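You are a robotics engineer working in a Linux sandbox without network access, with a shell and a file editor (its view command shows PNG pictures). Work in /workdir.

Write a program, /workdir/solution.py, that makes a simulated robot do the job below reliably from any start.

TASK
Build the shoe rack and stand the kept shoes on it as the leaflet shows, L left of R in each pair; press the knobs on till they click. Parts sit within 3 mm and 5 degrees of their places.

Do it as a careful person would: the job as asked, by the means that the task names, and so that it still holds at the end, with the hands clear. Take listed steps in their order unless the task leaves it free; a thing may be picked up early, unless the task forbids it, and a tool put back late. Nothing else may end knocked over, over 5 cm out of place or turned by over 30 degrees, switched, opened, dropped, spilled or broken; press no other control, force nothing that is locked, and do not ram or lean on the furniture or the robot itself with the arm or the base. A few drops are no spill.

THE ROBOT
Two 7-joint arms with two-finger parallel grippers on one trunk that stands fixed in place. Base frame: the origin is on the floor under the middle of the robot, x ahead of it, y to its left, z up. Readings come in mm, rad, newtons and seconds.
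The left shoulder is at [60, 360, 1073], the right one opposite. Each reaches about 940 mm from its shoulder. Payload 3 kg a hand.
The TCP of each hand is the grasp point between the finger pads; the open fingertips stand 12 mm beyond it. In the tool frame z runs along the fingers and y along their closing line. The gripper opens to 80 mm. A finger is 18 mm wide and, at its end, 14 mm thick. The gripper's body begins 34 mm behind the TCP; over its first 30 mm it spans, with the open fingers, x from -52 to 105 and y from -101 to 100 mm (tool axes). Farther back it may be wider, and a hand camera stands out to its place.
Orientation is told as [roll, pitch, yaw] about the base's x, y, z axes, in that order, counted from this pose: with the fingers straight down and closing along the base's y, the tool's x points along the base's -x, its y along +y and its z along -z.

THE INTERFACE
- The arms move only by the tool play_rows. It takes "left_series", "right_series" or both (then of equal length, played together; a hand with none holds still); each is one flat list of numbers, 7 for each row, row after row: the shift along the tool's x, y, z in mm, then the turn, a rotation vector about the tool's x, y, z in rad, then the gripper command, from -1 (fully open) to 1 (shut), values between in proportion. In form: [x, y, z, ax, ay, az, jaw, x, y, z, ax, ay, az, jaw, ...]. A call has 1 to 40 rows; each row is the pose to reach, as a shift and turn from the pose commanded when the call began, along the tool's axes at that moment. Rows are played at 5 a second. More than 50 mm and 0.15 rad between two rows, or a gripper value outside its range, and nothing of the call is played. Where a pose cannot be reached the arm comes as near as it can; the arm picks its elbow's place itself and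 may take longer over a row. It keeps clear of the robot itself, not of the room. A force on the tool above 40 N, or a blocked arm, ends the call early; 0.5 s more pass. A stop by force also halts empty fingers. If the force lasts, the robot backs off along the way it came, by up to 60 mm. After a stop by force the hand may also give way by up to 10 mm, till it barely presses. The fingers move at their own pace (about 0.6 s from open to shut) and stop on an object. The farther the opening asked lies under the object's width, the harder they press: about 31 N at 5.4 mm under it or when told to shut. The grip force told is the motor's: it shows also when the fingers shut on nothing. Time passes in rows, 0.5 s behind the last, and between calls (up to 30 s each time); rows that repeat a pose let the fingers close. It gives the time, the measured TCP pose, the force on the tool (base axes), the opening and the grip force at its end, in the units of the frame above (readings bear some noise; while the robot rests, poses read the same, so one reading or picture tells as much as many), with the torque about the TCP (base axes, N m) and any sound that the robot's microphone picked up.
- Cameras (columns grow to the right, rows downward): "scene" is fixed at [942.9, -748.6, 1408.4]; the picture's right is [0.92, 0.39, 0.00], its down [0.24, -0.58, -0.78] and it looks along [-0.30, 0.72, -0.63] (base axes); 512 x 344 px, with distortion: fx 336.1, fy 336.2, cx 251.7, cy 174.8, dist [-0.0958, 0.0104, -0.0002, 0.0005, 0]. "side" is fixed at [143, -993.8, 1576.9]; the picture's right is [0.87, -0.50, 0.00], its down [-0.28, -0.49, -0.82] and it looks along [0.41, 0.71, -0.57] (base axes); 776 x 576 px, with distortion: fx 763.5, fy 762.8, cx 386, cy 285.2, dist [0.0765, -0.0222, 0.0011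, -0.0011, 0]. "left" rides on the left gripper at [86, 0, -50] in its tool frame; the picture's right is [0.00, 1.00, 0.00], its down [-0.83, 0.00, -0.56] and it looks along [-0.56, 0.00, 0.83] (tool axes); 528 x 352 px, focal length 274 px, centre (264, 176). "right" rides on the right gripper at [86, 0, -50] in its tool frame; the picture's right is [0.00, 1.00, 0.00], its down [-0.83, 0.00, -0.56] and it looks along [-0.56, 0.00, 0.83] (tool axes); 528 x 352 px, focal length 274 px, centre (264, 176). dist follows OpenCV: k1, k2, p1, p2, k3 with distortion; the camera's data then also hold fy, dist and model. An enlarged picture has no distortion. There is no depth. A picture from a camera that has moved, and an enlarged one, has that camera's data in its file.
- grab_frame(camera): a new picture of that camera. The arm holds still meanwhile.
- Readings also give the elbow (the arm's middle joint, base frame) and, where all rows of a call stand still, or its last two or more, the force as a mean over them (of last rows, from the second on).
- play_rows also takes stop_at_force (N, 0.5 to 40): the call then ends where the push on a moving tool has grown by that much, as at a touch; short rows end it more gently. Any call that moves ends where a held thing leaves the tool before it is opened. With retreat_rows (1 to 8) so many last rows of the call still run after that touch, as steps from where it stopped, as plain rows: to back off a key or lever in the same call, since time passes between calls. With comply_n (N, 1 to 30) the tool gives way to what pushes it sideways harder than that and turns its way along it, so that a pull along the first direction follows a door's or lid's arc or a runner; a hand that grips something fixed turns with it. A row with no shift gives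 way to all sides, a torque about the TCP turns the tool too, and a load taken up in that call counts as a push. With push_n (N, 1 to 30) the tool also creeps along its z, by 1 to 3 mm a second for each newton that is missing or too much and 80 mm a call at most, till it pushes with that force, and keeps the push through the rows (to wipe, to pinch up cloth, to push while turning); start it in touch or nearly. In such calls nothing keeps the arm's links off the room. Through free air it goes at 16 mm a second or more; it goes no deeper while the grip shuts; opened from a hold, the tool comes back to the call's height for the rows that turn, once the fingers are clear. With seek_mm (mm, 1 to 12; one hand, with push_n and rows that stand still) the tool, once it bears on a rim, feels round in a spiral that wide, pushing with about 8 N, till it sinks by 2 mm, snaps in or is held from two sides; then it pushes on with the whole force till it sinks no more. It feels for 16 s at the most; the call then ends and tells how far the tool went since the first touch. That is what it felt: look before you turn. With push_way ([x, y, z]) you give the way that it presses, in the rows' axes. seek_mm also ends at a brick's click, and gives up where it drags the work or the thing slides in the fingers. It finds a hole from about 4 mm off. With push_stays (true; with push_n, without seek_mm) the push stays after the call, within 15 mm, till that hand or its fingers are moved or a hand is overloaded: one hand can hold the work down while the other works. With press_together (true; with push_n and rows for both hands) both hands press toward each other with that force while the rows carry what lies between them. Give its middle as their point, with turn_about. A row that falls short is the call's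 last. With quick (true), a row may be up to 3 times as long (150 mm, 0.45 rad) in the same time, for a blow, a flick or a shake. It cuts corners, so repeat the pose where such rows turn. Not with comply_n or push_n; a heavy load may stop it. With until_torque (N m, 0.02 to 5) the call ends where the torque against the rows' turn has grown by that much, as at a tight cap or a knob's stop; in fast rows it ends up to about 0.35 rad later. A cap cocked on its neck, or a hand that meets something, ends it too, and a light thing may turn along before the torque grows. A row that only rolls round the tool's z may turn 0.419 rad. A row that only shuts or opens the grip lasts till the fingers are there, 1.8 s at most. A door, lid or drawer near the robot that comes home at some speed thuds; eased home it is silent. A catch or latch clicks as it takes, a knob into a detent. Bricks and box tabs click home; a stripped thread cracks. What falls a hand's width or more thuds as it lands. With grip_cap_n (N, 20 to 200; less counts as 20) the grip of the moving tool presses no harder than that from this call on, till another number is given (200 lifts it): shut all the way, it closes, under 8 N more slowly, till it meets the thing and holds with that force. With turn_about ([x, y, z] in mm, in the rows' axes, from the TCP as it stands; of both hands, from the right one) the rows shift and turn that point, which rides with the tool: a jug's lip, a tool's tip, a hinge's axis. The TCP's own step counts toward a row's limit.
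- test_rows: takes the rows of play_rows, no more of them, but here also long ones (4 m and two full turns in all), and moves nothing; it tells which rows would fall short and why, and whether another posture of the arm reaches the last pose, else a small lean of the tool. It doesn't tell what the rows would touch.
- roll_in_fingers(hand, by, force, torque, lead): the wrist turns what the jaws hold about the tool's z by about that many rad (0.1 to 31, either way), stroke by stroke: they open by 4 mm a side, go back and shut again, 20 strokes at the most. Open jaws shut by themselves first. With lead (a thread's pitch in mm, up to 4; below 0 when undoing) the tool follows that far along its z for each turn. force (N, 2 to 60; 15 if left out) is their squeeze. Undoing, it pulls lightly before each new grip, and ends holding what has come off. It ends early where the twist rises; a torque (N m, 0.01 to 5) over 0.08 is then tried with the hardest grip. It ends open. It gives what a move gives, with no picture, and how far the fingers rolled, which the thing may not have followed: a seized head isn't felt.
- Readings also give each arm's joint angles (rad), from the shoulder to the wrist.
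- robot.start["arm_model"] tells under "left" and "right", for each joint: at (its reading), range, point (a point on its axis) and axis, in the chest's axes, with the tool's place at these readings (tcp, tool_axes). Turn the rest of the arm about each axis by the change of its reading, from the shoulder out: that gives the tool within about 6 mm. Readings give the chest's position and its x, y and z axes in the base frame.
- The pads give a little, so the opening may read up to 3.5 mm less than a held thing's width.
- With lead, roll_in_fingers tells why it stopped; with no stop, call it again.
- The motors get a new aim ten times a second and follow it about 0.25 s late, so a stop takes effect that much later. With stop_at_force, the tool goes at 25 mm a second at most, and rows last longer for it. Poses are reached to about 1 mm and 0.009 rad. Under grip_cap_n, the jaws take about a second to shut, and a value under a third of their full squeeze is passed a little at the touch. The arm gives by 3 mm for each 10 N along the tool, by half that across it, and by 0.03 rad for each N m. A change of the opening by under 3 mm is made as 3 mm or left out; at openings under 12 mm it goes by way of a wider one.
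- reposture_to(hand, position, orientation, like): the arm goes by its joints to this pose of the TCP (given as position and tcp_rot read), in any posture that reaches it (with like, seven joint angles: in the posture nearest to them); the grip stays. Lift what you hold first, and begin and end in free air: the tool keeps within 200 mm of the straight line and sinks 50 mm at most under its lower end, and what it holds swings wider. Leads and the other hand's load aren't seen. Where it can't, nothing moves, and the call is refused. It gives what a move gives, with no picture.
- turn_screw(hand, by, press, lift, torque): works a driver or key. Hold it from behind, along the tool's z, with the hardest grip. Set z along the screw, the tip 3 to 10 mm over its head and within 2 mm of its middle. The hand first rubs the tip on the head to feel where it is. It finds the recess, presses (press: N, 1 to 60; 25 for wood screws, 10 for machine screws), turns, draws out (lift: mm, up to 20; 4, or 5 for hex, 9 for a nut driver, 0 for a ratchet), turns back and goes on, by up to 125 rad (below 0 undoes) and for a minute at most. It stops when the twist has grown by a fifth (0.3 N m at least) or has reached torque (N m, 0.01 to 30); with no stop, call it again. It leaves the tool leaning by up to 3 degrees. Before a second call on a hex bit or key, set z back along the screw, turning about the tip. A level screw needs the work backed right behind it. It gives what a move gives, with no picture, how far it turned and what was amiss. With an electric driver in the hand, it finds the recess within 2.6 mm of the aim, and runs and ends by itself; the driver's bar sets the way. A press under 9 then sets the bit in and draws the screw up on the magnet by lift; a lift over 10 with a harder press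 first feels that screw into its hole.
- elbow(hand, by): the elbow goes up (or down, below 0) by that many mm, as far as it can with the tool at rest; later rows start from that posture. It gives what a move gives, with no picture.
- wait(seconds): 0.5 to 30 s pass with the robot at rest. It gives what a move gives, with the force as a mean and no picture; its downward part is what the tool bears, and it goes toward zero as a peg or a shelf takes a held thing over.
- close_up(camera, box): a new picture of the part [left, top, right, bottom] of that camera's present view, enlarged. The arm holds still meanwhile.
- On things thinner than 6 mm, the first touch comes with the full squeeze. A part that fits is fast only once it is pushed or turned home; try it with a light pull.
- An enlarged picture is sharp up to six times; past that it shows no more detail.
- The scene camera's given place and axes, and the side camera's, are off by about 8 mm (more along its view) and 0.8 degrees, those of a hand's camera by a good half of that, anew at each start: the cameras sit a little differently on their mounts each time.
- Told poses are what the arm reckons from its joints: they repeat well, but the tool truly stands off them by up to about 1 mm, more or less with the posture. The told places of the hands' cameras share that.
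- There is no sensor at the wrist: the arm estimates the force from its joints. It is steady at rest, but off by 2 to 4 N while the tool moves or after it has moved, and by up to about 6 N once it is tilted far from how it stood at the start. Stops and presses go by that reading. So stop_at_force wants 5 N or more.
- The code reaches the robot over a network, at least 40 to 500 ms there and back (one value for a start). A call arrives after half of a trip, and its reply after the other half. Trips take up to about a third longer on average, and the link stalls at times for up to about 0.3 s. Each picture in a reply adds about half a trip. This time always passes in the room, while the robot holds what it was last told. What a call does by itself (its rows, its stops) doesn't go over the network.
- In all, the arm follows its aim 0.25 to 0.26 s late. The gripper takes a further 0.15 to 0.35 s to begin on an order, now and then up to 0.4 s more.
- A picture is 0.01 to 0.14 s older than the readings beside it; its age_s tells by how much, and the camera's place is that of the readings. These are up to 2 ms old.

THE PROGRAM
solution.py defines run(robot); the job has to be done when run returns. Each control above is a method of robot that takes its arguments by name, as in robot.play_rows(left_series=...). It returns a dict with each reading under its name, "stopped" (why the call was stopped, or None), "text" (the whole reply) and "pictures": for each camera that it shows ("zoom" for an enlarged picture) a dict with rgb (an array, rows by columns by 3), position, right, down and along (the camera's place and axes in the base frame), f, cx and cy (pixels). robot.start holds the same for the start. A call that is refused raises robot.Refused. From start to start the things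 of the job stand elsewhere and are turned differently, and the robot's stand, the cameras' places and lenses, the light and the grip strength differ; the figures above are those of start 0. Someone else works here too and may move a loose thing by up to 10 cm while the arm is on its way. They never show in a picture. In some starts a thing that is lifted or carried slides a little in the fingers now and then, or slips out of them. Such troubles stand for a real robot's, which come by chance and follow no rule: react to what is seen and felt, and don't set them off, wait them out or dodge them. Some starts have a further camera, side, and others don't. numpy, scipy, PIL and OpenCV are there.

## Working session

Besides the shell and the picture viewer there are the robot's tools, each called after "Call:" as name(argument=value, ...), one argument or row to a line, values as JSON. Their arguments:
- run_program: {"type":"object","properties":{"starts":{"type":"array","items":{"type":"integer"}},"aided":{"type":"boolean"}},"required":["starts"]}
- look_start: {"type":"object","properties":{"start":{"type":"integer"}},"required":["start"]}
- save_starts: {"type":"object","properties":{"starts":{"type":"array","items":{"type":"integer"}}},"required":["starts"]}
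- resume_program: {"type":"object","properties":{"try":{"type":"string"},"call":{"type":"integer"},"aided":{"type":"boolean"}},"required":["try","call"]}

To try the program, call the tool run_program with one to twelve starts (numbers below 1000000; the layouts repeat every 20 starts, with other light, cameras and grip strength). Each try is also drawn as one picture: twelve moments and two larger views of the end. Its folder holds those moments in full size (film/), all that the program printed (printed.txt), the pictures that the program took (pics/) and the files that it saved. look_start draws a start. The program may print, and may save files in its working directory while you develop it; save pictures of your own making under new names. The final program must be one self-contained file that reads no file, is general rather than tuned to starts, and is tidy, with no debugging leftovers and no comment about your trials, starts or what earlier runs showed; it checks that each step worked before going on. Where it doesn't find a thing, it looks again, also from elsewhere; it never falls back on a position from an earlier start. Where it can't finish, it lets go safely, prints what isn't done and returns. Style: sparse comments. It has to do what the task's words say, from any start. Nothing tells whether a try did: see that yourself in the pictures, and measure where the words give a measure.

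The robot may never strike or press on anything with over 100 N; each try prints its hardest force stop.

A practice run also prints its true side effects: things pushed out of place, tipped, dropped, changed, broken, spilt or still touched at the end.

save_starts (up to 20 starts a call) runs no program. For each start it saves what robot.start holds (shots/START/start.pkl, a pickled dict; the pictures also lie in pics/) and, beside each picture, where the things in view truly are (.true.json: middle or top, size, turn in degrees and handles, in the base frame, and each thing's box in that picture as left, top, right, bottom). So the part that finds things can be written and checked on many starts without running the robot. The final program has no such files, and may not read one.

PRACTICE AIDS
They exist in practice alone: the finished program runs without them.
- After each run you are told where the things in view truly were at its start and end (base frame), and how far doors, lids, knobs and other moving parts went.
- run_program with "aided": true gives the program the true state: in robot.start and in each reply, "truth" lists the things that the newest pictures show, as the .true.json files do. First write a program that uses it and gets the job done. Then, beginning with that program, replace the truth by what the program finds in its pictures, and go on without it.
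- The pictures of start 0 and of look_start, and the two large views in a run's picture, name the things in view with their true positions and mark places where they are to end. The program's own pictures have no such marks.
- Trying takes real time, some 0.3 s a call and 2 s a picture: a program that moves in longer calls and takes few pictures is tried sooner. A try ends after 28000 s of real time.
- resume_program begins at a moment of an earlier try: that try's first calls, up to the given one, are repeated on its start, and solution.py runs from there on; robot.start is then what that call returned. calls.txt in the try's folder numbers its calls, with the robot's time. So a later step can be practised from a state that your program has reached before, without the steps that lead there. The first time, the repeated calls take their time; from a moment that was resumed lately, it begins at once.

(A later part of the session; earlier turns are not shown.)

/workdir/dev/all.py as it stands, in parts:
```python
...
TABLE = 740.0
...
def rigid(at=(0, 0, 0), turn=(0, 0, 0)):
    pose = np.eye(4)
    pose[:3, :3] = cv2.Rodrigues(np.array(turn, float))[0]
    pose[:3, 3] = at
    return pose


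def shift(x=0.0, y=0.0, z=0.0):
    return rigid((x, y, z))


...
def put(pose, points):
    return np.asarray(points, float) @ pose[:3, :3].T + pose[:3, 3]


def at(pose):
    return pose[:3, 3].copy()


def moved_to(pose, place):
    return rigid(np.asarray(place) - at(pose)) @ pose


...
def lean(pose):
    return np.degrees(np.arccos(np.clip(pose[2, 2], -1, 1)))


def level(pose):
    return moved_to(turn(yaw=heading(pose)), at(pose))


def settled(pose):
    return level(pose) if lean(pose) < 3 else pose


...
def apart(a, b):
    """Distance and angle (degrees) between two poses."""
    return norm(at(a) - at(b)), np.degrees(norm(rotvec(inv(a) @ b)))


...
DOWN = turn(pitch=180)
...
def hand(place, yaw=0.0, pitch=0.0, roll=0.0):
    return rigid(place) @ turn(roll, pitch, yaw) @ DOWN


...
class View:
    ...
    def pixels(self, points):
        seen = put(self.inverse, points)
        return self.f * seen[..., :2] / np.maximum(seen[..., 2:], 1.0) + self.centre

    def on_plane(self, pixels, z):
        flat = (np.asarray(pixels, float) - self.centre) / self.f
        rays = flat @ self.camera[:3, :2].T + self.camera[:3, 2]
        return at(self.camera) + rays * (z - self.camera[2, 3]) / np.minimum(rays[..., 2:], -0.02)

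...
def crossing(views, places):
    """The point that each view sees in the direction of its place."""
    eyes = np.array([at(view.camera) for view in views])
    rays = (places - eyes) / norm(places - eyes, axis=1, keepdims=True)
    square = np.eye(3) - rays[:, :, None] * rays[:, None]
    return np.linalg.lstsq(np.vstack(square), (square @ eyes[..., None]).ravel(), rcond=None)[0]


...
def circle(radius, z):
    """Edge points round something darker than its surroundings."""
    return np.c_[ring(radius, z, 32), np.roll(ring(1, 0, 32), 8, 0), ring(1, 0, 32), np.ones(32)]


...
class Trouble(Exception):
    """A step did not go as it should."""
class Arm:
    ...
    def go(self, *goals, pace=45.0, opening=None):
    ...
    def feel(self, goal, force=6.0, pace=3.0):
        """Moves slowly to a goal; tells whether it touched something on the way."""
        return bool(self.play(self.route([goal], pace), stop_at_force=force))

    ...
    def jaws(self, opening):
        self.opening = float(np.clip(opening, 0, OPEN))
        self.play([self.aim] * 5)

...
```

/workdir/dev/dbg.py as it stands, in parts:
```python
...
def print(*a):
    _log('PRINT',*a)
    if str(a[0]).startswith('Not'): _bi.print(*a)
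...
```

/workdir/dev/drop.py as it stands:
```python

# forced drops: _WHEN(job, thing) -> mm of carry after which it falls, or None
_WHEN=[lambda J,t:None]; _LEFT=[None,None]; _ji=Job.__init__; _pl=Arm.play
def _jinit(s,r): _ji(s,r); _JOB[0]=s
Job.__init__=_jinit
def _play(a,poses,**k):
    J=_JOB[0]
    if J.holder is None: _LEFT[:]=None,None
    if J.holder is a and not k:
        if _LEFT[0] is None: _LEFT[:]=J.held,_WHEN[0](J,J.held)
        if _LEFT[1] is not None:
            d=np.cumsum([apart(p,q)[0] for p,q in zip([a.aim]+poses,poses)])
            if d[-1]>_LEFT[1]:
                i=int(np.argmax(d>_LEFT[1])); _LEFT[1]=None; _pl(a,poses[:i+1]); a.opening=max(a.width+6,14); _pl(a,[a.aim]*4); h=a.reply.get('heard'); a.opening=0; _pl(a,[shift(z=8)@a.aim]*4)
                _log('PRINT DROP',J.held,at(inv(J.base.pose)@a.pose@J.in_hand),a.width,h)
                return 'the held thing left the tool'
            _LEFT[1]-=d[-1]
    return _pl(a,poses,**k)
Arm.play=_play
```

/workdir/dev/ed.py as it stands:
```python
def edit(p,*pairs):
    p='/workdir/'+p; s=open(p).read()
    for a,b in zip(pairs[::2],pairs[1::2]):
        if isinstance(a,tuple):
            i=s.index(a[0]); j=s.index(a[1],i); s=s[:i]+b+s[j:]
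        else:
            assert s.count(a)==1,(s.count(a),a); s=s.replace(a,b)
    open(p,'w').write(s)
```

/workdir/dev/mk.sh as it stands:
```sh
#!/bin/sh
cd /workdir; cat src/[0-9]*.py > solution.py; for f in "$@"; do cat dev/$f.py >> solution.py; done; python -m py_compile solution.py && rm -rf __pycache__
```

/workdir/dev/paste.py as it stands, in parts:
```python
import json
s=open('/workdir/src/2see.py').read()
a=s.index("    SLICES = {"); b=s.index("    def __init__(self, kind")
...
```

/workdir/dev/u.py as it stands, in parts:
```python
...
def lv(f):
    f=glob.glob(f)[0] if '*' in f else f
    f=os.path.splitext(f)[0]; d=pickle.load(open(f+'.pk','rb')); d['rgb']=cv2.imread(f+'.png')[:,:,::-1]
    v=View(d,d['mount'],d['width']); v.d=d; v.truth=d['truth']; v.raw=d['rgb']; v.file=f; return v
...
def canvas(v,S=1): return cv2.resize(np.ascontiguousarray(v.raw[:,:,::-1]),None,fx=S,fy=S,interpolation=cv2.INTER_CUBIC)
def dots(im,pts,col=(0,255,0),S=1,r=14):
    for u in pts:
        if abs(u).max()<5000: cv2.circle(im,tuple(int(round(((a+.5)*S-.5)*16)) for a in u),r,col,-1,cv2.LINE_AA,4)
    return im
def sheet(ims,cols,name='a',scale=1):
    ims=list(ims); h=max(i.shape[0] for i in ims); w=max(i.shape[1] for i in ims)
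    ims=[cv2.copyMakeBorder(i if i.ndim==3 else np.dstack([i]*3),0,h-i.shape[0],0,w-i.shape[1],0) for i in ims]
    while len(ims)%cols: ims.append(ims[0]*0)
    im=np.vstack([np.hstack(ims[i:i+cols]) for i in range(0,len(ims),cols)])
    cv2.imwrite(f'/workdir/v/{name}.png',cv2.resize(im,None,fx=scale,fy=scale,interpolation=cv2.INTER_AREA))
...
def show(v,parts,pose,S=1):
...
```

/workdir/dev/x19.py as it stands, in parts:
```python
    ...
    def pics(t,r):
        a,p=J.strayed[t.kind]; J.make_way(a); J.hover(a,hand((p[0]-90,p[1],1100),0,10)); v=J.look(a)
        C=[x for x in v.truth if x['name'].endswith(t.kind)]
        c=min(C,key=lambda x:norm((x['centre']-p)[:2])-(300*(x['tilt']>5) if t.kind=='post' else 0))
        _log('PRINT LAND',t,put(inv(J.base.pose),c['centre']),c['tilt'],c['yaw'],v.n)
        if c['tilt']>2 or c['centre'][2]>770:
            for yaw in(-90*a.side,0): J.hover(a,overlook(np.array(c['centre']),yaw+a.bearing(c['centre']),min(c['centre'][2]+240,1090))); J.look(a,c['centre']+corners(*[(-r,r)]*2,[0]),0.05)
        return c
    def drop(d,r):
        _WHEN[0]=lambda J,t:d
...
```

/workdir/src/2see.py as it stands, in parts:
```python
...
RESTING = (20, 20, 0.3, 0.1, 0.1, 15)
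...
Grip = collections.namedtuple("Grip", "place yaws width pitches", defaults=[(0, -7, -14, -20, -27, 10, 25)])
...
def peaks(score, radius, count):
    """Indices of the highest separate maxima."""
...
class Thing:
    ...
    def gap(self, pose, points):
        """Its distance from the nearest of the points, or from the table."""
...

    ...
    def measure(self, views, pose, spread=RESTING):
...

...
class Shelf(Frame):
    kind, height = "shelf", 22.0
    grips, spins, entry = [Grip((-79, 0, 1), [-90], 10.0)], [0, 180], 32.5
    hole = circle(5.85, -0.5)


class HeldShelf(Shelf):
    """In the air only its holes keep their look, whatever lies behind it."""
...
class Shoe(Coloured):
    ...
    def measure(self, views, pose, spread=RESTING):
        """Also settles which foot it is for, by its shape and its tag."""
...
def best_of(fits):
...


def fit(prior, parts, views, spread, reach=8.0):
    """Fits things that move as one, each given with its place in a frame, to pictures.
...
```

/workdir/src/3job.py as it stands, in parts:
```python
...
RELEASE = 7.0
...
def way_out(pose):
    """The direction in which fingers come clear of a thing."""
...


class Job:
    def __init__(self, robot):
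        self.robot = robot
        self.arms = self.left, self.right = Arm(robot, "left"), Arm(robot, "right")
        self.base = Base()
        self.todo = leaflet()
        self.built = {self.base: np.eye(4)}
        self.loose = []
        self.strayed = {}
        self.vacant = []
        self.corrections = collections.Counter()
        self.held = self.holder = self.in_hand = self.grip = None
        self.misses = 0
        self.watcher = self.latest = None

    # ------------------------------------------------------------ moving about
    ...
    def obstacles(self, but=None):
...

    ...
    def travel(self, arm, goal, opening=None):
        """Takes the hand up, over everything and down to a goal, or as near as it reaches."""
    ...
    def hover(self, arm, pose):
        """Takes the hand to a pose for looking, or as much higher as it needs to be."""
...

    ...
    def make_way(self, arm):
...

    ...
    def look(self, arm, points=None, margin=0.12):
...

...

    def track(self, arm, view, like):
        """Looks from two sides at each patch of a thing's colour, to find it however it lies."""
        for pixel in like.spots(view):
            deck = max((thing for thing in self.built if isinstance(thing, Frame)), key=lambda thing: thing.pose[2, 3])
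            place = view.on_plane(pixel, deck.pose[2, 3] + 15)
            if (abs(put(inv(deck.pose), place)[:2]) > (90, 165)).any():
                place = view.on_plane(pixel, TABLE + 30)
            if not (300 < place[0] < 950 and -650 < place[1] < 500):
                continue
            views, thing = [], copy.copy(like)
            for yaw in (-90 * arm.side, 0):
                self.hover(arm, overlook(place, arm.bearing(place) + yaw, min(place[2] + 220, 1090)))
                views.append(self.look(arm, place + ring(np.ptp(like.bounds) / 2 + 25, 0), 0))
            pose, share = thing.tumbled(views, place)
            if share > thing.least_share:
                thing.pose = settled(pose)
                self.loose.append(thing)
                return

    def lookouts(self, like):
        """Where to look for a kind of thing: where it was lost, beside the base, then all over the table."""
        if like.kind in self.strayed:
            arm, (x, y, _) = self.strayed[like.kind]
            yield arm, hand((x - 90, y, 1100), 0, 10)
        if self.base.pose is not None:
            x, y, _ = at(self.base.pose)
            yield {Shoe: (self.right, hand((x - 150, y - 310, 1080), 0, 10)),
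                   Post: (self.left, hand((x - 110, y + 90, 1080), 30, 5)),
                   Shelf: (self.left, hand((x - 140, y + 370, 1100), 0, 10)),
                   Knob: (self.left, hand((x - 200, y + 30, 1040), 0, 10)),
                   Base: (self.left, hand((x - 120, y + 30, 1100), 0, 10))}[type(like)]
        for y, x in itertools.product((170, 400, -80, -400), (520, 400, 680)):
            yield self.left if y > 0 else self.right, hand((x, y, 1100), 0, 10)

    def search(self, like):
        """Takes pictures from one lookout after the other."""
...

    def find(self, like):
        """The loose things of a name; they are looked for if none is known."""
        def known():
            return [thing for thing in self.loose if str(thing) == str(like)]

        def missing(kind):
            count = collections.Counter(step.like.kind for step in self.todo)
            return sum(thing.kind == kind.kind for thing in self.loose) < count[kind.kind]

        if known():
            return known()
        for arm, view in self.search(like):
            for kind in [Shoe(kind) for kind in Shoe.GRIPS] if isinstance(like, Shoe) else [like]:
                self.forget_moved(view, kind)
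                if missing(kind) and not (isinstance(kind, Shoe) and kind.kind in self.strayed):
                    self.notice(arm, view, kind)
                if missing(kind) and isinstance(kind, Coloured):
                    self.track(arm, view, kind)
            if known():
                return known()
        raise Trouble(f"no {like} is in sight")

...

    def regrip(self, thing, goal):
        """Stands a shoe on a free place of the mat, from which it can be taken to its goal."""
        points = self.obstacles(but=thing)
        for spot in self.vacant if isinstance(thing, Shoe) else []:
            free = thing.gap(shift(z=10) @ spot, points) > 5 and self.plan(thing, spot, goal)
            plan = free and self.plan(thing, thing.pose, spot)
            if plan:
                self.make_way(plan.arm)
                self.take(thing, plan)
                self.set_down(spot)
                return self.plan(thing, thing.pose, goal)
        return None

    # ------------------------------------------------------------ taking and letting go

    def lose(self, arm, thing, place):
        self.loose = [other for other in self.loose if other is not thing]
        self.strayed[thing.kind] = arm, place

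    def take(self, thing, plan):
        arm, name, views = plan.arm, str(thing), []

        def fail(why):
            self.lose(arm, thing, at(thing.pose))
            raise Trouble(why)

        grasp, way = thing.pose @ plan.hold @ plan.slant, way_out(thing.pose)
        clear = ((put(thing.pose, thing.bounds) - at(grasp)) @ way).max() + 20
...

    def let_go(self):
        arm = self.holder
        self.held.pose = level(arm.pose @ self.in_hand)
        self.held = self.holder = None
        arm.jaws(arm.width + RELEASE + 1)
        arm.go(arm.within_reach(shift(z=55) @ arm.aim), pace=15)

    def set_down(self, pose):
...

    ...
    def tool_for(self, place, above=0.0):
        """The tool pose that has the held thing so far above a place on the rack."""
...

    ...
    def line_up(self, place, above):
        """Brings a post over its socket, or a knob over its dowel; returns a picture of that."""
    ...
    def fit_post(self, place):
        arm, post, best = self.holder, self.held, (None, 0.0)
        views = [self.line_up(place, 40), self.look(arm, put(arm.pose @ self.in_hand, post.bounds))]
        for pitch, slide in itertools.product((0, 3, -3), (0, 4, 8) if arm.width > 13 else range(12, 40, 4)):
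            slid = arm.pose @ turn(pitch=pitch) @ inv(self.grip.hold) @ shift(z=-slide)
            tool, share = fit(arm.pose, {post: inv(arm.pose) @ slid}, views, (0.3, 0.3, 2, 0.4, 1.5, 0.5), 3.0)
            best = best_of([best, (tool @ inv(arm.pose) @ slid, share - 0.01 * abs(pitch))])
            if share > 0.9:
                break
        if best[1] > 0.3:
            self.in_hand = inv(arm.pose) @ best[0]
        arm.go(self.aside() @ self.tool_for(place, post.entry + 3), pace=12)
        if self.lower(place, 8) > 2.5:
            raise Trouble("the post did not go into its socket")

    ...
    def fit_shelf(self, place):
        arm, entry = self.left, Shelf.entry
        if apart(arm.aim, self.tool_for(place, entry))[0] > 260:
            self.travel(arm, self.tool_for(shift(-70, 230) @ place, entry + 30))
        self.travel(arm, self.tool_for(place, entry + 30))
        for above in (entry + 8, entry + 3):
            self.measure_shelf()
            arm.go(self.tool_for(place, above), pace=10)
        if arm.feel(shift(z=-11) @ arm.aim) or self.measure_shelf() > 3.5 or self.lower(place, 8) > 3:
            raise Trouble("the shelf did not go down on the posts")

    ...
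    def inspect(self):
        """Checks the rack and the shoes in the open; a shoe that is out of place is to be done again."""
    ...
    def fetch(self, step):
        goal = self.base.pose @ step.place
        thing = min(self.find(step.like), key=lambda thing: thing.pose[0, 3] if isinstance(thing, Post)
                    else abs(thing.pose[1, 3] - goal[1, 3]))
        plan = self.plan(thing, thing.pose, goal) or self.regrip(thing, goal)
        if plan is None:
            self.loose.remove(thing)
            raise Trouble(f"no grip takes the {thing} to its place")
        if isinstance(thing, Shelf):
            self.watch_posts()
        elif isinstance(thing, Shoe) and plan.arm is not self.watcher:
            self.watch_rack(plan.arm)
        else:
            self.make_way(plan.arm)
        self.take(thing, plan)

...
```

```bash
cd /workdir; for r in 65 77; do grep -B4 -A6 "post did not" runs/022_start$r/log.txt | grep -E "fit_post|lower|line_up" | sed -e 's/stopped in.*/T/; s/  */ /g' | cut -c1-140; done; grep -B3 -A3 "corner is not" runs/022_start49/log.txt | sed 's/  */ /g' | cut -c1-130; grep -h "line_up-measure_rack" runs/02[12]*/log.txt | grep -o " s[01]\.[0-9]" | sort | uniq -c
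```

```text
 102 fit104 line_up-measure_rack base [37] s1.00 [ 1.2 -0. 0. ] [ 0. -0. -0.] err [ 1.6 -0.4] z -0.2 yaw -0.0 tilt 0.0/0
 103 fit105 attempt-fit_post post [37, 38] s0.92 [-0.1 -0.1 -0.2] [ 0.5 -0.3 -0. ] err [-0.3 -0.9] z -0.4 yaw 0.1 tilt 0.5/1
 105 lower-feel left [752.3, 196.8, 893.9] [ 1. 0. -89.] F [0.0, -0.8, 1.8] w 17.1 40.3 T
 106 lower-feel left [752.3, 196.7, 893.8] [ 1. 0. -89.] F [-0.3, -0.8, 1.6] w 17.1 40.0 T
 110 fit106 line_up-measure_rack base [39] s1.00 [ 0. -0. 0.] [ 0. -0. -0.] err [ 1.6 -0.4] z -0.2 yaw -0.1 tilt 0.0/0
 111 fit107 attempt-fit_post post [39, 40] s0.92 [-0.1 0.2 0. ] [ 0.5 -0.4 0. ] err [0.1 0.1] z -0.6 yaw 0.0 tilt 0.1/0
 113 lower-feel left [752.3, 196.8, 879.7] [ 0. 0. -89.] F [-1.0, -0.4, 4.7] w 17.1 40.0 t235 el [ 318 282 1256]
 103 fit101 line_up-measure_rack base [38] s1.00 [-0.7 0.7 0. ] [-0. -0. 0.] err [0.1 0.9] z -0.2 yaw -0.7 tilt 0.0/0
 104 fit102 attempt-fit_post post [38, 39] s0.92 [-0. 0.4 -0.1] [ 0.7 -0.2 -0.1] err [ 0.8 -0. ] z -0.8 yaw -0.5 tilt 0.5/1
 106 lower-feel left [617.4, 150.5, 893.5] [ 1. 0. -87.] F [-0.8, -0.9, 0.6] w 17.2 39.0 T
 107 lower-feel left [617.9, 150.7, 893.3] [ 0. 0. -87.] F [-0.8, -0.8, -1.1] w 17.2 39.1 T
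 112 fit103 line_up-measure_rack base [40] s1.00 [ 0.1 -0. 0. ] [ 0. -0. 0.] err [0.2 0.9] z -0.2 yaw -0.7 tilt 0.0/0
 113 fit104 attempt-fit_post post [40, 41] s0.92 [-0.1 0.3 -0.1] [ 0.6 -0.3 -0.1] err [ 0.6 -0.2] z -1.2 yaw 0.3 tilt 0.3/0
 115 lower-feel left [616.9, 150.2, 879.1] [ 1. 0. -87.] F [0.6, -1.2, 6.0] w 17.2 38.9 t252 el [ 237 265 1330]
 133 take-jaws left [777.8, 275.7, 869.5] [ 0. 0. -89.] F [-0.7, -1.6, 1.1] w 17.2 23.6 t308 el [ 335 312 1242]
 136 fit85 line_up-measure_rack base [44] s0.69 [-0.3 0.8 -0. ] [ 0. 0. -0.] err [ 1. -0.] z -0.3 yaw -0.5 tilt 0.0/0
 138 fit86 spot_rack-measure_rack base [45] s0.93 [ 0.2 -0. 0. ] [-0.1 -0.1 -0.1] err [ 1.4 -0.9] z -0.2 yaw -0.5 tilt 0.1/0
 138 PRINT Trouble: the rack's corner is not where it was
 139 recover-jaws left [675.0, 60.9, 1004.2] [ 0. 0. -6.] F [-1.9, -0.9, 1.4] w 9.2 23.7 t323 el [ 247 246 1314]
 141 fit87 line_up-measure_rack base [46] s0.77 [-0.8 0.4 0. ] [ 0. 0. -0.] err [ 0.7 -0.4] z -0.2 yaw -0.5 tilt 0.0/0
 142 fit88 attempt-fit_post post [46, 47] s0.96 [0.2 0.3 7.2] [-0. -0.4 0.4] err [0.9 0.1] z 0.7 yaw 0.5 tilt 0.4/0
      8  s0.0
      1  s0.5
      2  s0.6
      3  s0.7
      7  s0.8
     48  s0.9
     74  s1.0
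```

```bash
cd /workdir; for r in runs/017_*; do echo "== $r"; grep " R shelf" $r/log.txt | sed 's/  */ /g; s/stopped in.*/OUT/' | awk '{$1="";$2="";$3="";$4="";$6=""; print}' | sed 's/  */ /g' | cut -c1-60 | tr '\n' '|'; echo; done
```

```text
== runs/017_start1
 765.3 -3 -2 -2 -2 0 [0.2 0.3 0.8] 1| 763.1 -3 -2 -3 -2 -2 [-0.3 -0.1 1.3] 1| 761.3 -2 -1 -2 -2 -2 [0.9 0.3 0.4] 0| 764.4 -2 -3 -2 -3 -2 [-0. -0.5 1.7] 1| 762.9 -2 -3 -1 -1 -1 [0. 0.1 0.5] 1| 761.6 -2 -2 -2 -3 -2 [-0.9 -0.3 1.1] 0| 764.2 -2 1 [ -6. -43.1 173.5] 0 OUT| 762.7 -2 -4 -2 -3 -2 [-0.4 -0.7 0.7] 1| 761.5 2 [ 0.1 -1.2 30.2] 0 OUT| 764.3 -2 -2 -3 -2 -2 [-1.1 -0.9 1.5] 1| 763.0 -2 -4 -2 -1 -2 [ 0.2 -0.4 0.3] 1| 761.5 -4 -2 -1 -2 -2 [-0.5 0.2 0.3] 0| 764.4 -1 -3 -2 -2 -1 [0.1 0.7 1.3] 1| 762.5 -2 -3 -2 -1 0 [-0.1 -1.4 12.9] 4| 761.5 -2 -1 -1 -1 -2 [ 0.2 -0.7 1.1] 1|
== runs/017_start34
 764.8 -2 -3 -3 -3 -2 [-0.3 -1.2 2.5] 2| 763.2 -5 -5 -3 -2 -2 [0.5 0.3 1.2] 1| 761.1 -5 -4 -4 -3 -1 [0.5 0.2 1.2] 1| 764.8 -5 -5 -3 -3 -2 [-0.5 -0.7 2.1] 2| 763.1 -3 -4 -3 -3 0 [ 0.9 0.3 95.4] 0 OUT| 761.4 -3 -4 -3 -2 -2 [-0.7 -0.2 0.5] 1| 764.9 -4 -4 -3 -2 -2 [ 0.5 -0.5 2.2] 2| 762.5 -4 -3 -4 -4 0 [ 0.2 -0.2 6.8] 2| 761.7 -3 -4 -3 -2 -2 [0.4 0.5 1.4] 1| 764.1 -4 -3 -3 0 [ 2.3 4.6 190.7] 0 OUT| 762.9 -4 -5 -4 -3 -3 [0.3 0.3 1.8] 1| 761.3 -4 -4 -4 -3 -3 [-0.3 1. 1.6] 1| 764.2 -4 -7 -5 -2 -2 [0.3 0.2 2.9] 2| 763.4 -3 -4 -5 -4 -1 [-0.5 0.6 1.4] 1| 761.5 -3 -6 -3 -5 -3 [ 0.1 -0. 1.3] 1|
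== runs/017_start54
 764.9 -4 -5 -3 -5 -2 [-1.1 -1.1 2.4] 2| 762.9 -4 -4 -3 -4 -4 [-0.8 0.1 1. ] 1| 761.7 -4 -3 -4 -4 -3 [-0. -0.6 1.1] 0| 764.7 -4 -4 -4 -4 -2 [0.4 0. 2.4] 1| 762.8 -4 -4 -3 -3 -3 [ 0.6 -0.9 1.7] 1| 761.7 -4 -4 -4 -3 -4 [-0.6 0.3 1.2] 1| 764.7 -3 -5 -3 -4 -3 [-0.2 -0.6 2. ] 2| 762.7 -4 -4 -3 -4 -4 [ 0.7 -0.3 2.3] 1| 761.5 -2 -1 0 1 0 [ 48.3 -47.7 19.7] 0| 764.5 -4 -4 -4 -4 -2 [ 0.6 -0.1 2.3] 2| 762.8 -5 -4 -3 -4 -4 [-0.3 0.2 1.4] 1| 761.3 -5 -5 -3 -4 -2 [-0.4 0.2 0.6] 1| 764.1 -5 -4 -4 -4 -3 [-0.2 0.1 2.3] 2| 763.1 -4 -5 -4 -3 -4 [-0.3 0.5 1.4] 1| 761.5 -4 -5 -3 -3 -3 [ 0.1 -0.2 0.6] 1|
```

```bash
cd /workdir/dev; export OMP_NUM_THREADS=1; cat > e3.py <<'E'
from ed import edit
edit('src/2see.py',
'''[Grip((-79, 0, 1), [-90], 10.0)], [0, 180], 32.5
    hole = circle(5.85, -0.5)
''','''[Grip((-79, 0, 0.3), [-90], 10.0, (0, -7, -14, 10, 20, 30))], [0, 180], 32.5
    hole = circle(5.85, -0.5)

    def spots(self, view):
        """Pixels of small dark spots on wood."""
        image, lines = self.image(view), (np.ones((1, 19)), np.ones((19, 1)), np.eye(15), np.eye(15)[::-1])
        dark = np.min([cv2.morphologyEx(image, cv2.MORPH_BLACKHAT, np.uint8(line)) for line in lines], 0)
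        red, green, blue = cv2.split(cv2.GaussianBlur(view.rgb, (0, 0), 5))
        dark = cv2.GaussianBlur(dark, (0, 0), 2.5) * (red > green) * (green > 1.05 * blue) * (1 - view.fingers)
        return [(j, i) for i, j in peaks(dark, 10, 25)]

    def tumbled(self, views):
        """Its pose, however it lies, from three holes that show in two pictures each."""
        points, fits = [], [(None, 0.0)]
        spots = {view: view.on_plane(self.spots(view), TABLE) for view in views}
        for pair in itertools.combinations(views, 2):
            for places in itertools.product(*(spots[view] for view in pair)):
                point = crossing(pair, np.array(places))
                if TABLE < point[2] < TABLE + 330 and norm(np.subtract(*pair[0].pixels([point, places[0]]))) < 1.2:
                    points.append(point)
        spans = norm(np.reshape(points, (-1, 1, 3)) - np.reshape(points, (-1, 3)), axis=2)
        short, long, diagonal = (abs(spans - length) < 6 for length in (136, 294, 324))
        for triple in np.argwhere(short[:, :, None] & long[:, None] & diagonal)[:80]:
            a, b, c = (points[k] for k in triple)
            axes = [(b - a) * np.sign(np.cross(b - a, c - a)[2]), c - a]
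            guess = rigid((b + c) / 2, Rotation.align_vectors(axes, np.eye(3)[:2])[0].as_rotvec())
            fits.append(HeldShelf().measure(views, guess, (5, 5, 5, 2, 2, 2)))
        return best_of(fits)
''')
E
python e3.py; cat > t16.py <<'E'
from u import *
import time
ims=[]
for s in (49,61,65,66,68,70,73,77):
    V=[lv(f) for f in sorted(glob.glob(f'../runs/022_start{s}/v*drop-pics.png'))[:3]]; t0=time.time()
    p,sh=Shelf().tumbled(V); T=[t for t in V[0].truth if 'shelf' in t['name']][0]
    print(s,round(sh,2),None if p is None else (put(p,[0,0,-11])-T['centre'],round(lean(p))),T['tilt'],round(time.time()-t0,1))
    if s in(61,68,73): ims+=[dots(canvas(v) if p is None else show(v,{HeldShelf():np.eye(4)},p),Shelf().spots(v),(255,255,0),r=30) for v in V]
sheet(ims,3,scale=.9)
E
python t16.py
```

```text
49 0.0 None 59 0.2
61 0.0 None 55 0.2Traceback (most recent call last):
  File "/workdir/dev/t16.py", line 8, in <module>
    if s in(61,68,73): ims+=[dots(canvas(v) if p is None else show(v,{HeldShelf():np.eye(4)},p),Shelf().spots(v),(255,255,0),r=30) for v in V]
                             ~~~~^^^^^^^^^^^^^^^^^^^^^^^^^^^^^^^^^^^^^^^^^^^^^^^^^^^^^^^^^^^^^^^^^^^^^^^^^^^^^^^^^^^^^^^^^^^^^^^^^
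  File "/workdir/dev/u.py", line 17, in dots
    if abs(u).max()<5000: cv2.circle(im,tuple(int(round(((a+.5)*S-.5)*16)) for a in u),r,col,-1,cv2.LINE_AA,4)
       ~~~^^^
TypeError: bad operand type for abs(): 'tuple'
```

View /workdir/v/a.png

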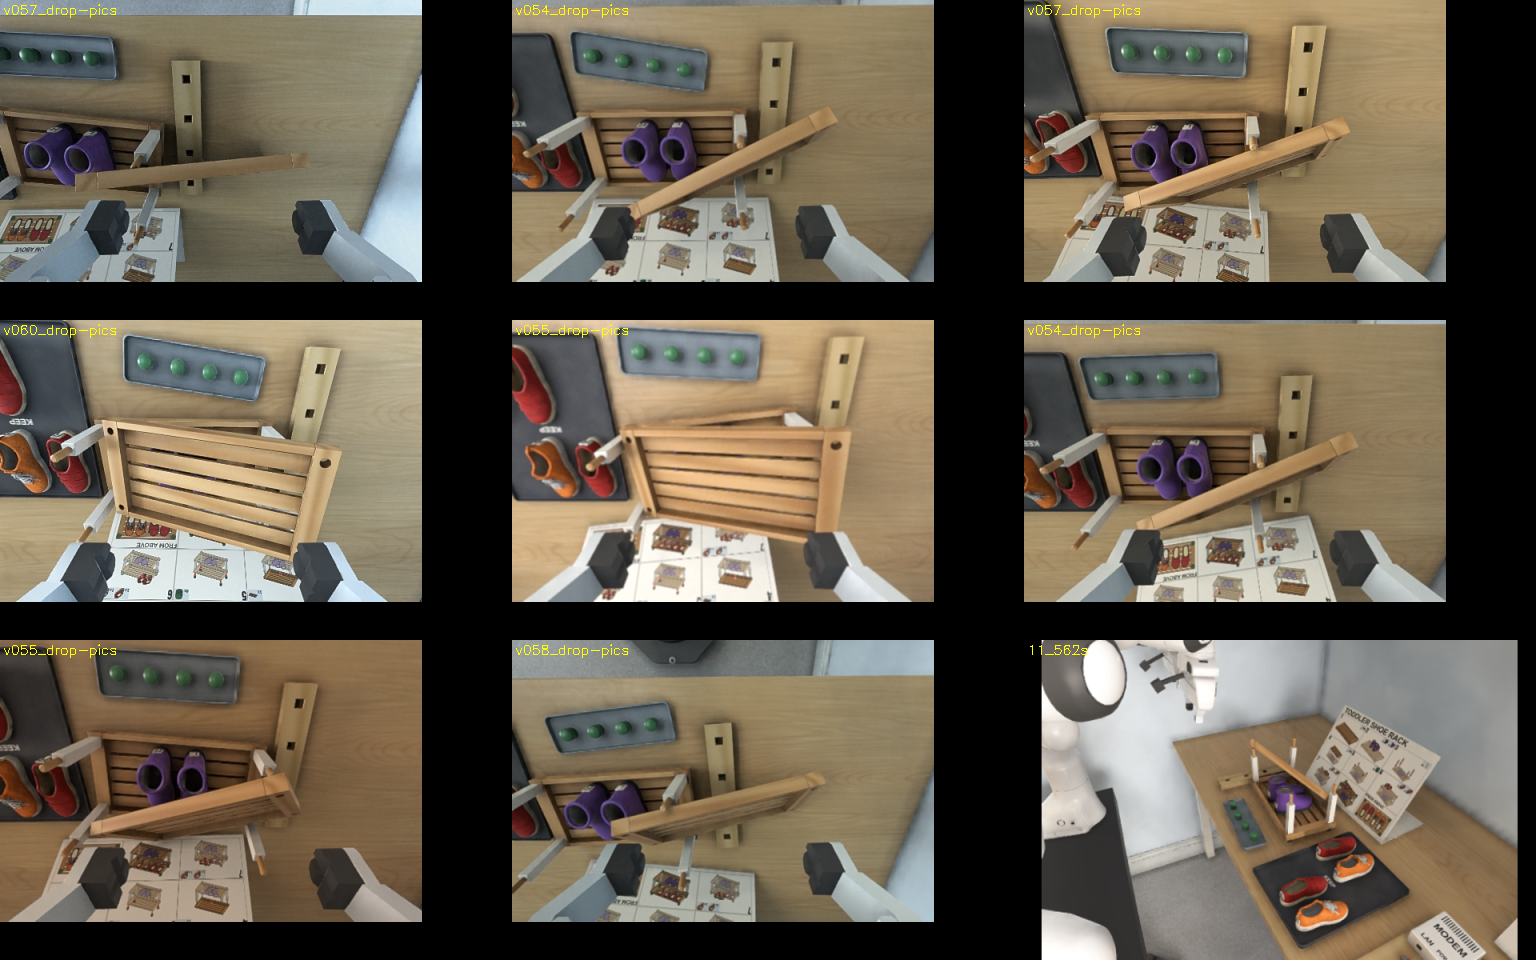

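```bash
cd /workdir/dev; export OMP_NUM_THREADS=1; sed -i 's/Shelf().spots(v),/np.array(Shelf().spots(v)),/; s/(61,68,73)/(66,68)/; s/scale=.9/scale=.8/' t16.py; python t16.py
```

```text
49 0.0 None 59 0.2
61 0.0 None 55 0.2
65 0.0 None 50 0.2
66 0.0 None 20 0.2
68 0.0 None 20 0.2
70 0.0 None 53 0.2
73 0.34 (array([   8.56, -100.01,   47.43]), 63) 44 0.3
77 0.33 (array([  7.88, -11.23,  65.63]), 59) 46 0.3
```

View /workdir/v/a.png

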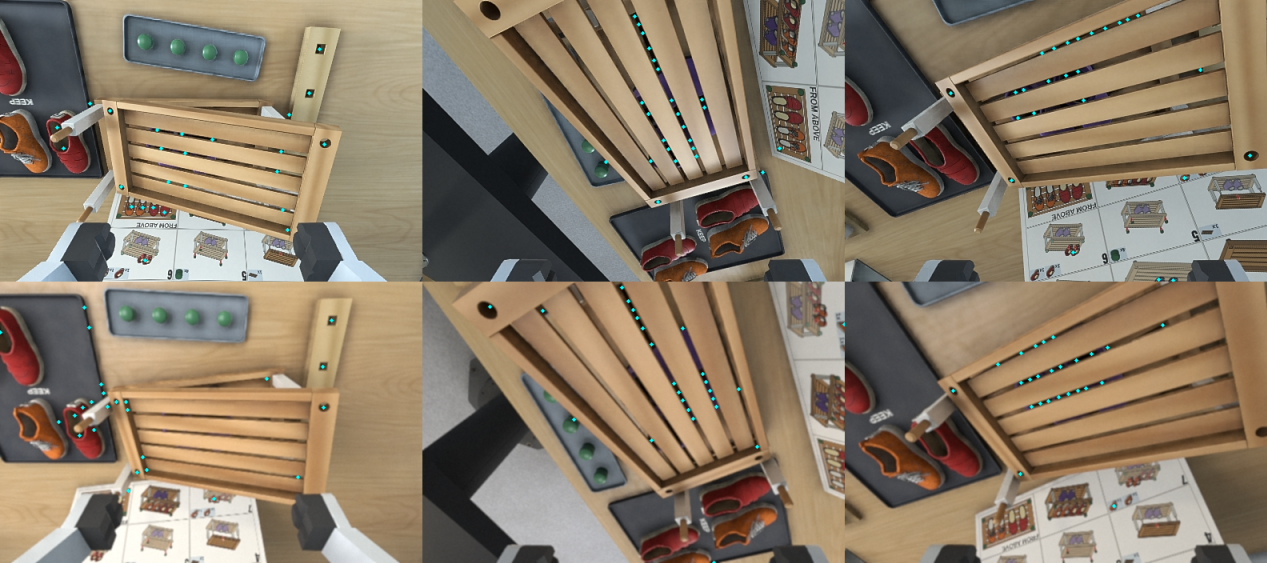

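```bash
cd /workdir/dev; export OMP_NUM_THREADS=1; cat > e3.py <<'E'
from ed import edit
edit('src/2see.py',
('        """Pixels of small dark spots on wood."""','    def tumbled(self, views):'),'''        """Pixels of dark spots that have wood all round them."""
        wood = np.log(np.maximum(view.rgb[..., 0] - 0.5 * view.rgb[..., 2], 0) + 30)
        rings = [cv2.circle(np.zeros((29, 29), np.uint8), (14, 14), radius, 1) for radius in (4, 6, 8, 11, 14)]
        dark = np.max([cv2.erode(wood, around) for around in rings], 0) - wood
        return [(j, i) for i, j in peaks(cv2.GaussianBlur(dark.clip(0), (0, 0), 2.5) * (1 - view.fingers), 10, 15)]

''')
edit('src/3job.py',
'''        self.vacant = []
''','''        self.vacant = collections.defaultdict(list)
''',
'''        self.watcher = self.latest = None
''','''        self.watcher = None
        self.latest = self.right, None
''',
'''            yield arm, hand((x - 90, y, 1100), 0, 10)
''','''            for aside in (0, 130, -110) if isinstance(like, Shelf) else [0]:
                yield arm, hand((x - 50, y + aside, 1100), 0, 12)
''',
'''        for arm, view in self.search(like):
            for kind in''','''        views = []
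        for arm, view in self.search(like):
            views.append(view)
            for kind in''',
'''                    self.track(arm, view, kind)
''','''                    self.track(arm, view, kind)
                if missing(kind) and isinstance(kind, Shelf) and len(views) > 2:
                    self.admit(Shelf(), *kind.tumbled(views[-5:]))
''',
'''            pose, share = thing.tumbled(views, place)
            if share > thing.least_share:
                thing.pose = settled(pose)
                self.loose.append(thing)
                return
''','''            if self.admit(thing, *thing.tumbled(views, place)):
                return
''',
'''    def track(self, arm, view, like):''','''    def admit(self, thing, pose, share):
        if share > thing.least_share:
            thing.pose = settled(pose)
            self.loose.append(thing)
        return thing in self.loose

    def track(self, arm, view, like):''',
('    def regrip(self','    # ------------------------------------------------------------ taking'),'''    def move_back(self, thing, goal):
        """Puts a thing where one like it lay before, so that it can be taken to its goal from there."""
        points = self.obstacles(but=thing)
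        for spot in self.vacant[type(thing)]:
            free = thing.gap(shift(z=10) @ spot, points) > 5 and self.plan(thing, spot, goal)
            plan = free and self.plan(thing, thing.pose, spot)
            if plan:
                self.make_way(plan.arm)
                if not isinstance(thing, Shelf):
                    self.sight(thing, plan)
                self.take(thing, plan)
                self.set_down(spot @ plan.spin)
                return True
        return False

''',
('    def take(self, thing, plan):','    def let_go'),'''    def sight(self, thing, plan):
        """Measures a thing from close by, on the way to gripping it."""
        arm, name, views = plan.arm, str(thing), []
        for back, up in ((70, 100), (0, 30)):
            grasp = thing.pose @ plan.hold @ plan.slant
            over = grasp if lean(grasp @ DOWN) < 29 else shift(z=30) @ level(grasp @ DOWN) @ DOWN
            self.hover(arm, rigid([0, 0, headroom(thing, grasp) + up] - back * level(grasp @ DOWN)[:3, 0]) @ over)
            views.append(self.look(arm, put(thing.pose, thing.bounds), 0.1))
            pose, share = thing.measure(views, thing.pose, RESTING if lean(thing.pose) < 1 else (2, 2, 2, 1, 1, 1))
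            if min(share, fit(pose, {thing: np.eye(4)}, views[-1:], RESTING, 3.0)[1]) < thing.least_share:
                self.lose(arm, thing, at(thing.pose))
                raise Trouble(f"the {name} is not where it was")
            thing.pose = moved_to(thing.pose, at(pose)) if isinstance(thing, Knob) else settled(pose)
            if str(thing) != name:
                raise Trouble(f"this is the {thing}, not the {name}")

    def take(self, thing, plan):
        arm, grasp = plan.arm, thing.pose @ plan.hold @ plan.slant
        arm.jaws(plan.opening)
        self.travel(arm, rigid((headroom(thing, grasp) + 20) * way_out(thing.pose)) @ grasp)
        if arm.feel(grasp, 8, 5) and apart(arm.pose, grasp)[0] > 3:
            self.lose(arm, thing, at(thing.pose))
            raise Trouble(f"the fingers met something over the {thing}")
        arm.jaws(0)
        if abs(arm.width - plan.width) > 2 + 0.15 * plan.width:
            arm.jaws(max(plan.opening, arm.width + RELEASE))
            self.lose(arm, thing, at(thing.pose))
            raise Trouble(f"the fingers missed the {thing}")
        self.held, self.holder, self.grip, self.misses = thing, arm, plan, 0
        self.in_hand = plan.slant @ inv(arm.pose) @ thing.pose
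        self.in_hand[1, 3] = inv(plan.hold)[1, 3]
        if on_table(thing) and not isinstance(thing, Post):
            self.vacant[type(thing)].append(thing.pose)
        arm.go(shift(z=30) @ arm.aim, pace=8)

''',
'''class Job:''','''def headroom(thing, grasp):
    """How far a thing stands out beyond the place where it is gripped."""
    return ((put(thing.pose, thing.bounds) - at(grasp)) @ way_out(thing.pose)).max()


def on_table(thing):
    return lean(thing.pose) < 1 and put(thing.pose, thing.bounds)[:, 2].min() < TABLE + 8


class Job:''',
'shift(-70, 230) @ place, entry + 30','shift(2, 310) @ place, entry + 36',
'self.travel(arm, self.tool_for(place, entry + 30))','self.travel(arm, self.tool_for(place, entry + 36))',
'self.line_up(place, 40)','self.line_up(place, 40 if arm.width > 13 else 60)',
'''        plan = self.plan(thing, thing.pose, goal) or self.regrip(thing, goal)
        if plan is None:
            self.loose.remove(thing)
            raise Trouble(f"no grip takes the {thing} to its place")
''','''        plan = self.plan(thing, thing.pose, goal) if on_table(thing) or not isinstance(thing, Shelf) else None
        if plan is None:
            if self.move_back(thing, goal):
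                self.inspect()
            else:
                self.loose.remove(thing)
            raise Trouble(f"no grip took the {thing} straight to its place")
''',
'''            self.make_way(plan.arm)
        self.take(thing, plan)
''','''            self.make_way(plan.arm)
        self.sight(thing, plan)
        self.take(thing, plan)
''')
E
python e3.py; python t16.py;  timeout 300 python fake.py 2 2>&1 | grep -v hits | uniq | tail -5
```

```text
49 0.0 None 59 0.1
61 0.0 None 55 0.1
65 0.0 None 50 0.1
66 0.0 None 20 0.1
68 0.0 None 20 0.0
70 0.0 None 53 0.1
73 0.0 None 44 0.1
77 0.0 None 46 0.1
Trouble: no grip took the strap shoe R straight to its place
layout 2 errors 1 1 1 1 1 3 1 1 1 1 2 1 1 1 1 350 calls 103 pics 60 s
```

```bash
cd /workdir/dev; python - <<'E'
from ed import edit
edit('dev/drop.py','''            if d[-1]>_LEFT[1]:
                i=int(np.argmax(d>_LEFT[1])); _LEFT''','''            hit=np.array([_LEFT[1](at(inv(J.base.pose)@p@J.in_hand)) for p in poses]) if callable(_LEFT[1]) else d>_LEFT[1]
            if hit.any():
                i=int(np.argmax(hit)); _LEFT''','            _LEFT[1]-=d[-1]','            if not callable(_LEFT[1]): _LEFT[1]-=d[-1]')
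E
cat > x20.py <<'E'

_C=collections.Counter(); _R=[None]
def _when(J,t):
    if _R[0] is None: _R[0]=np.random.default_rng(int(J.left.mount[0,3]*1000))
    r=_R[0]
    if not on_table(t): return None
    _C[str(t)]+=1; n=_C[str(t)]
    if isinstance(t,Shelf) and n<=3:
        y=r.uniform(*[(0,150),(240,330),(160,260)][n-1]); return lambda p:p[1]<y
    if isinstance(t,Shoe) and t.kind!='boot' and n==1: return r.uniform(100,520)
_WHEN[0]=_when
E
cd ..; dev/mk.sh dbg drop x20
```

```text
(no output)
```

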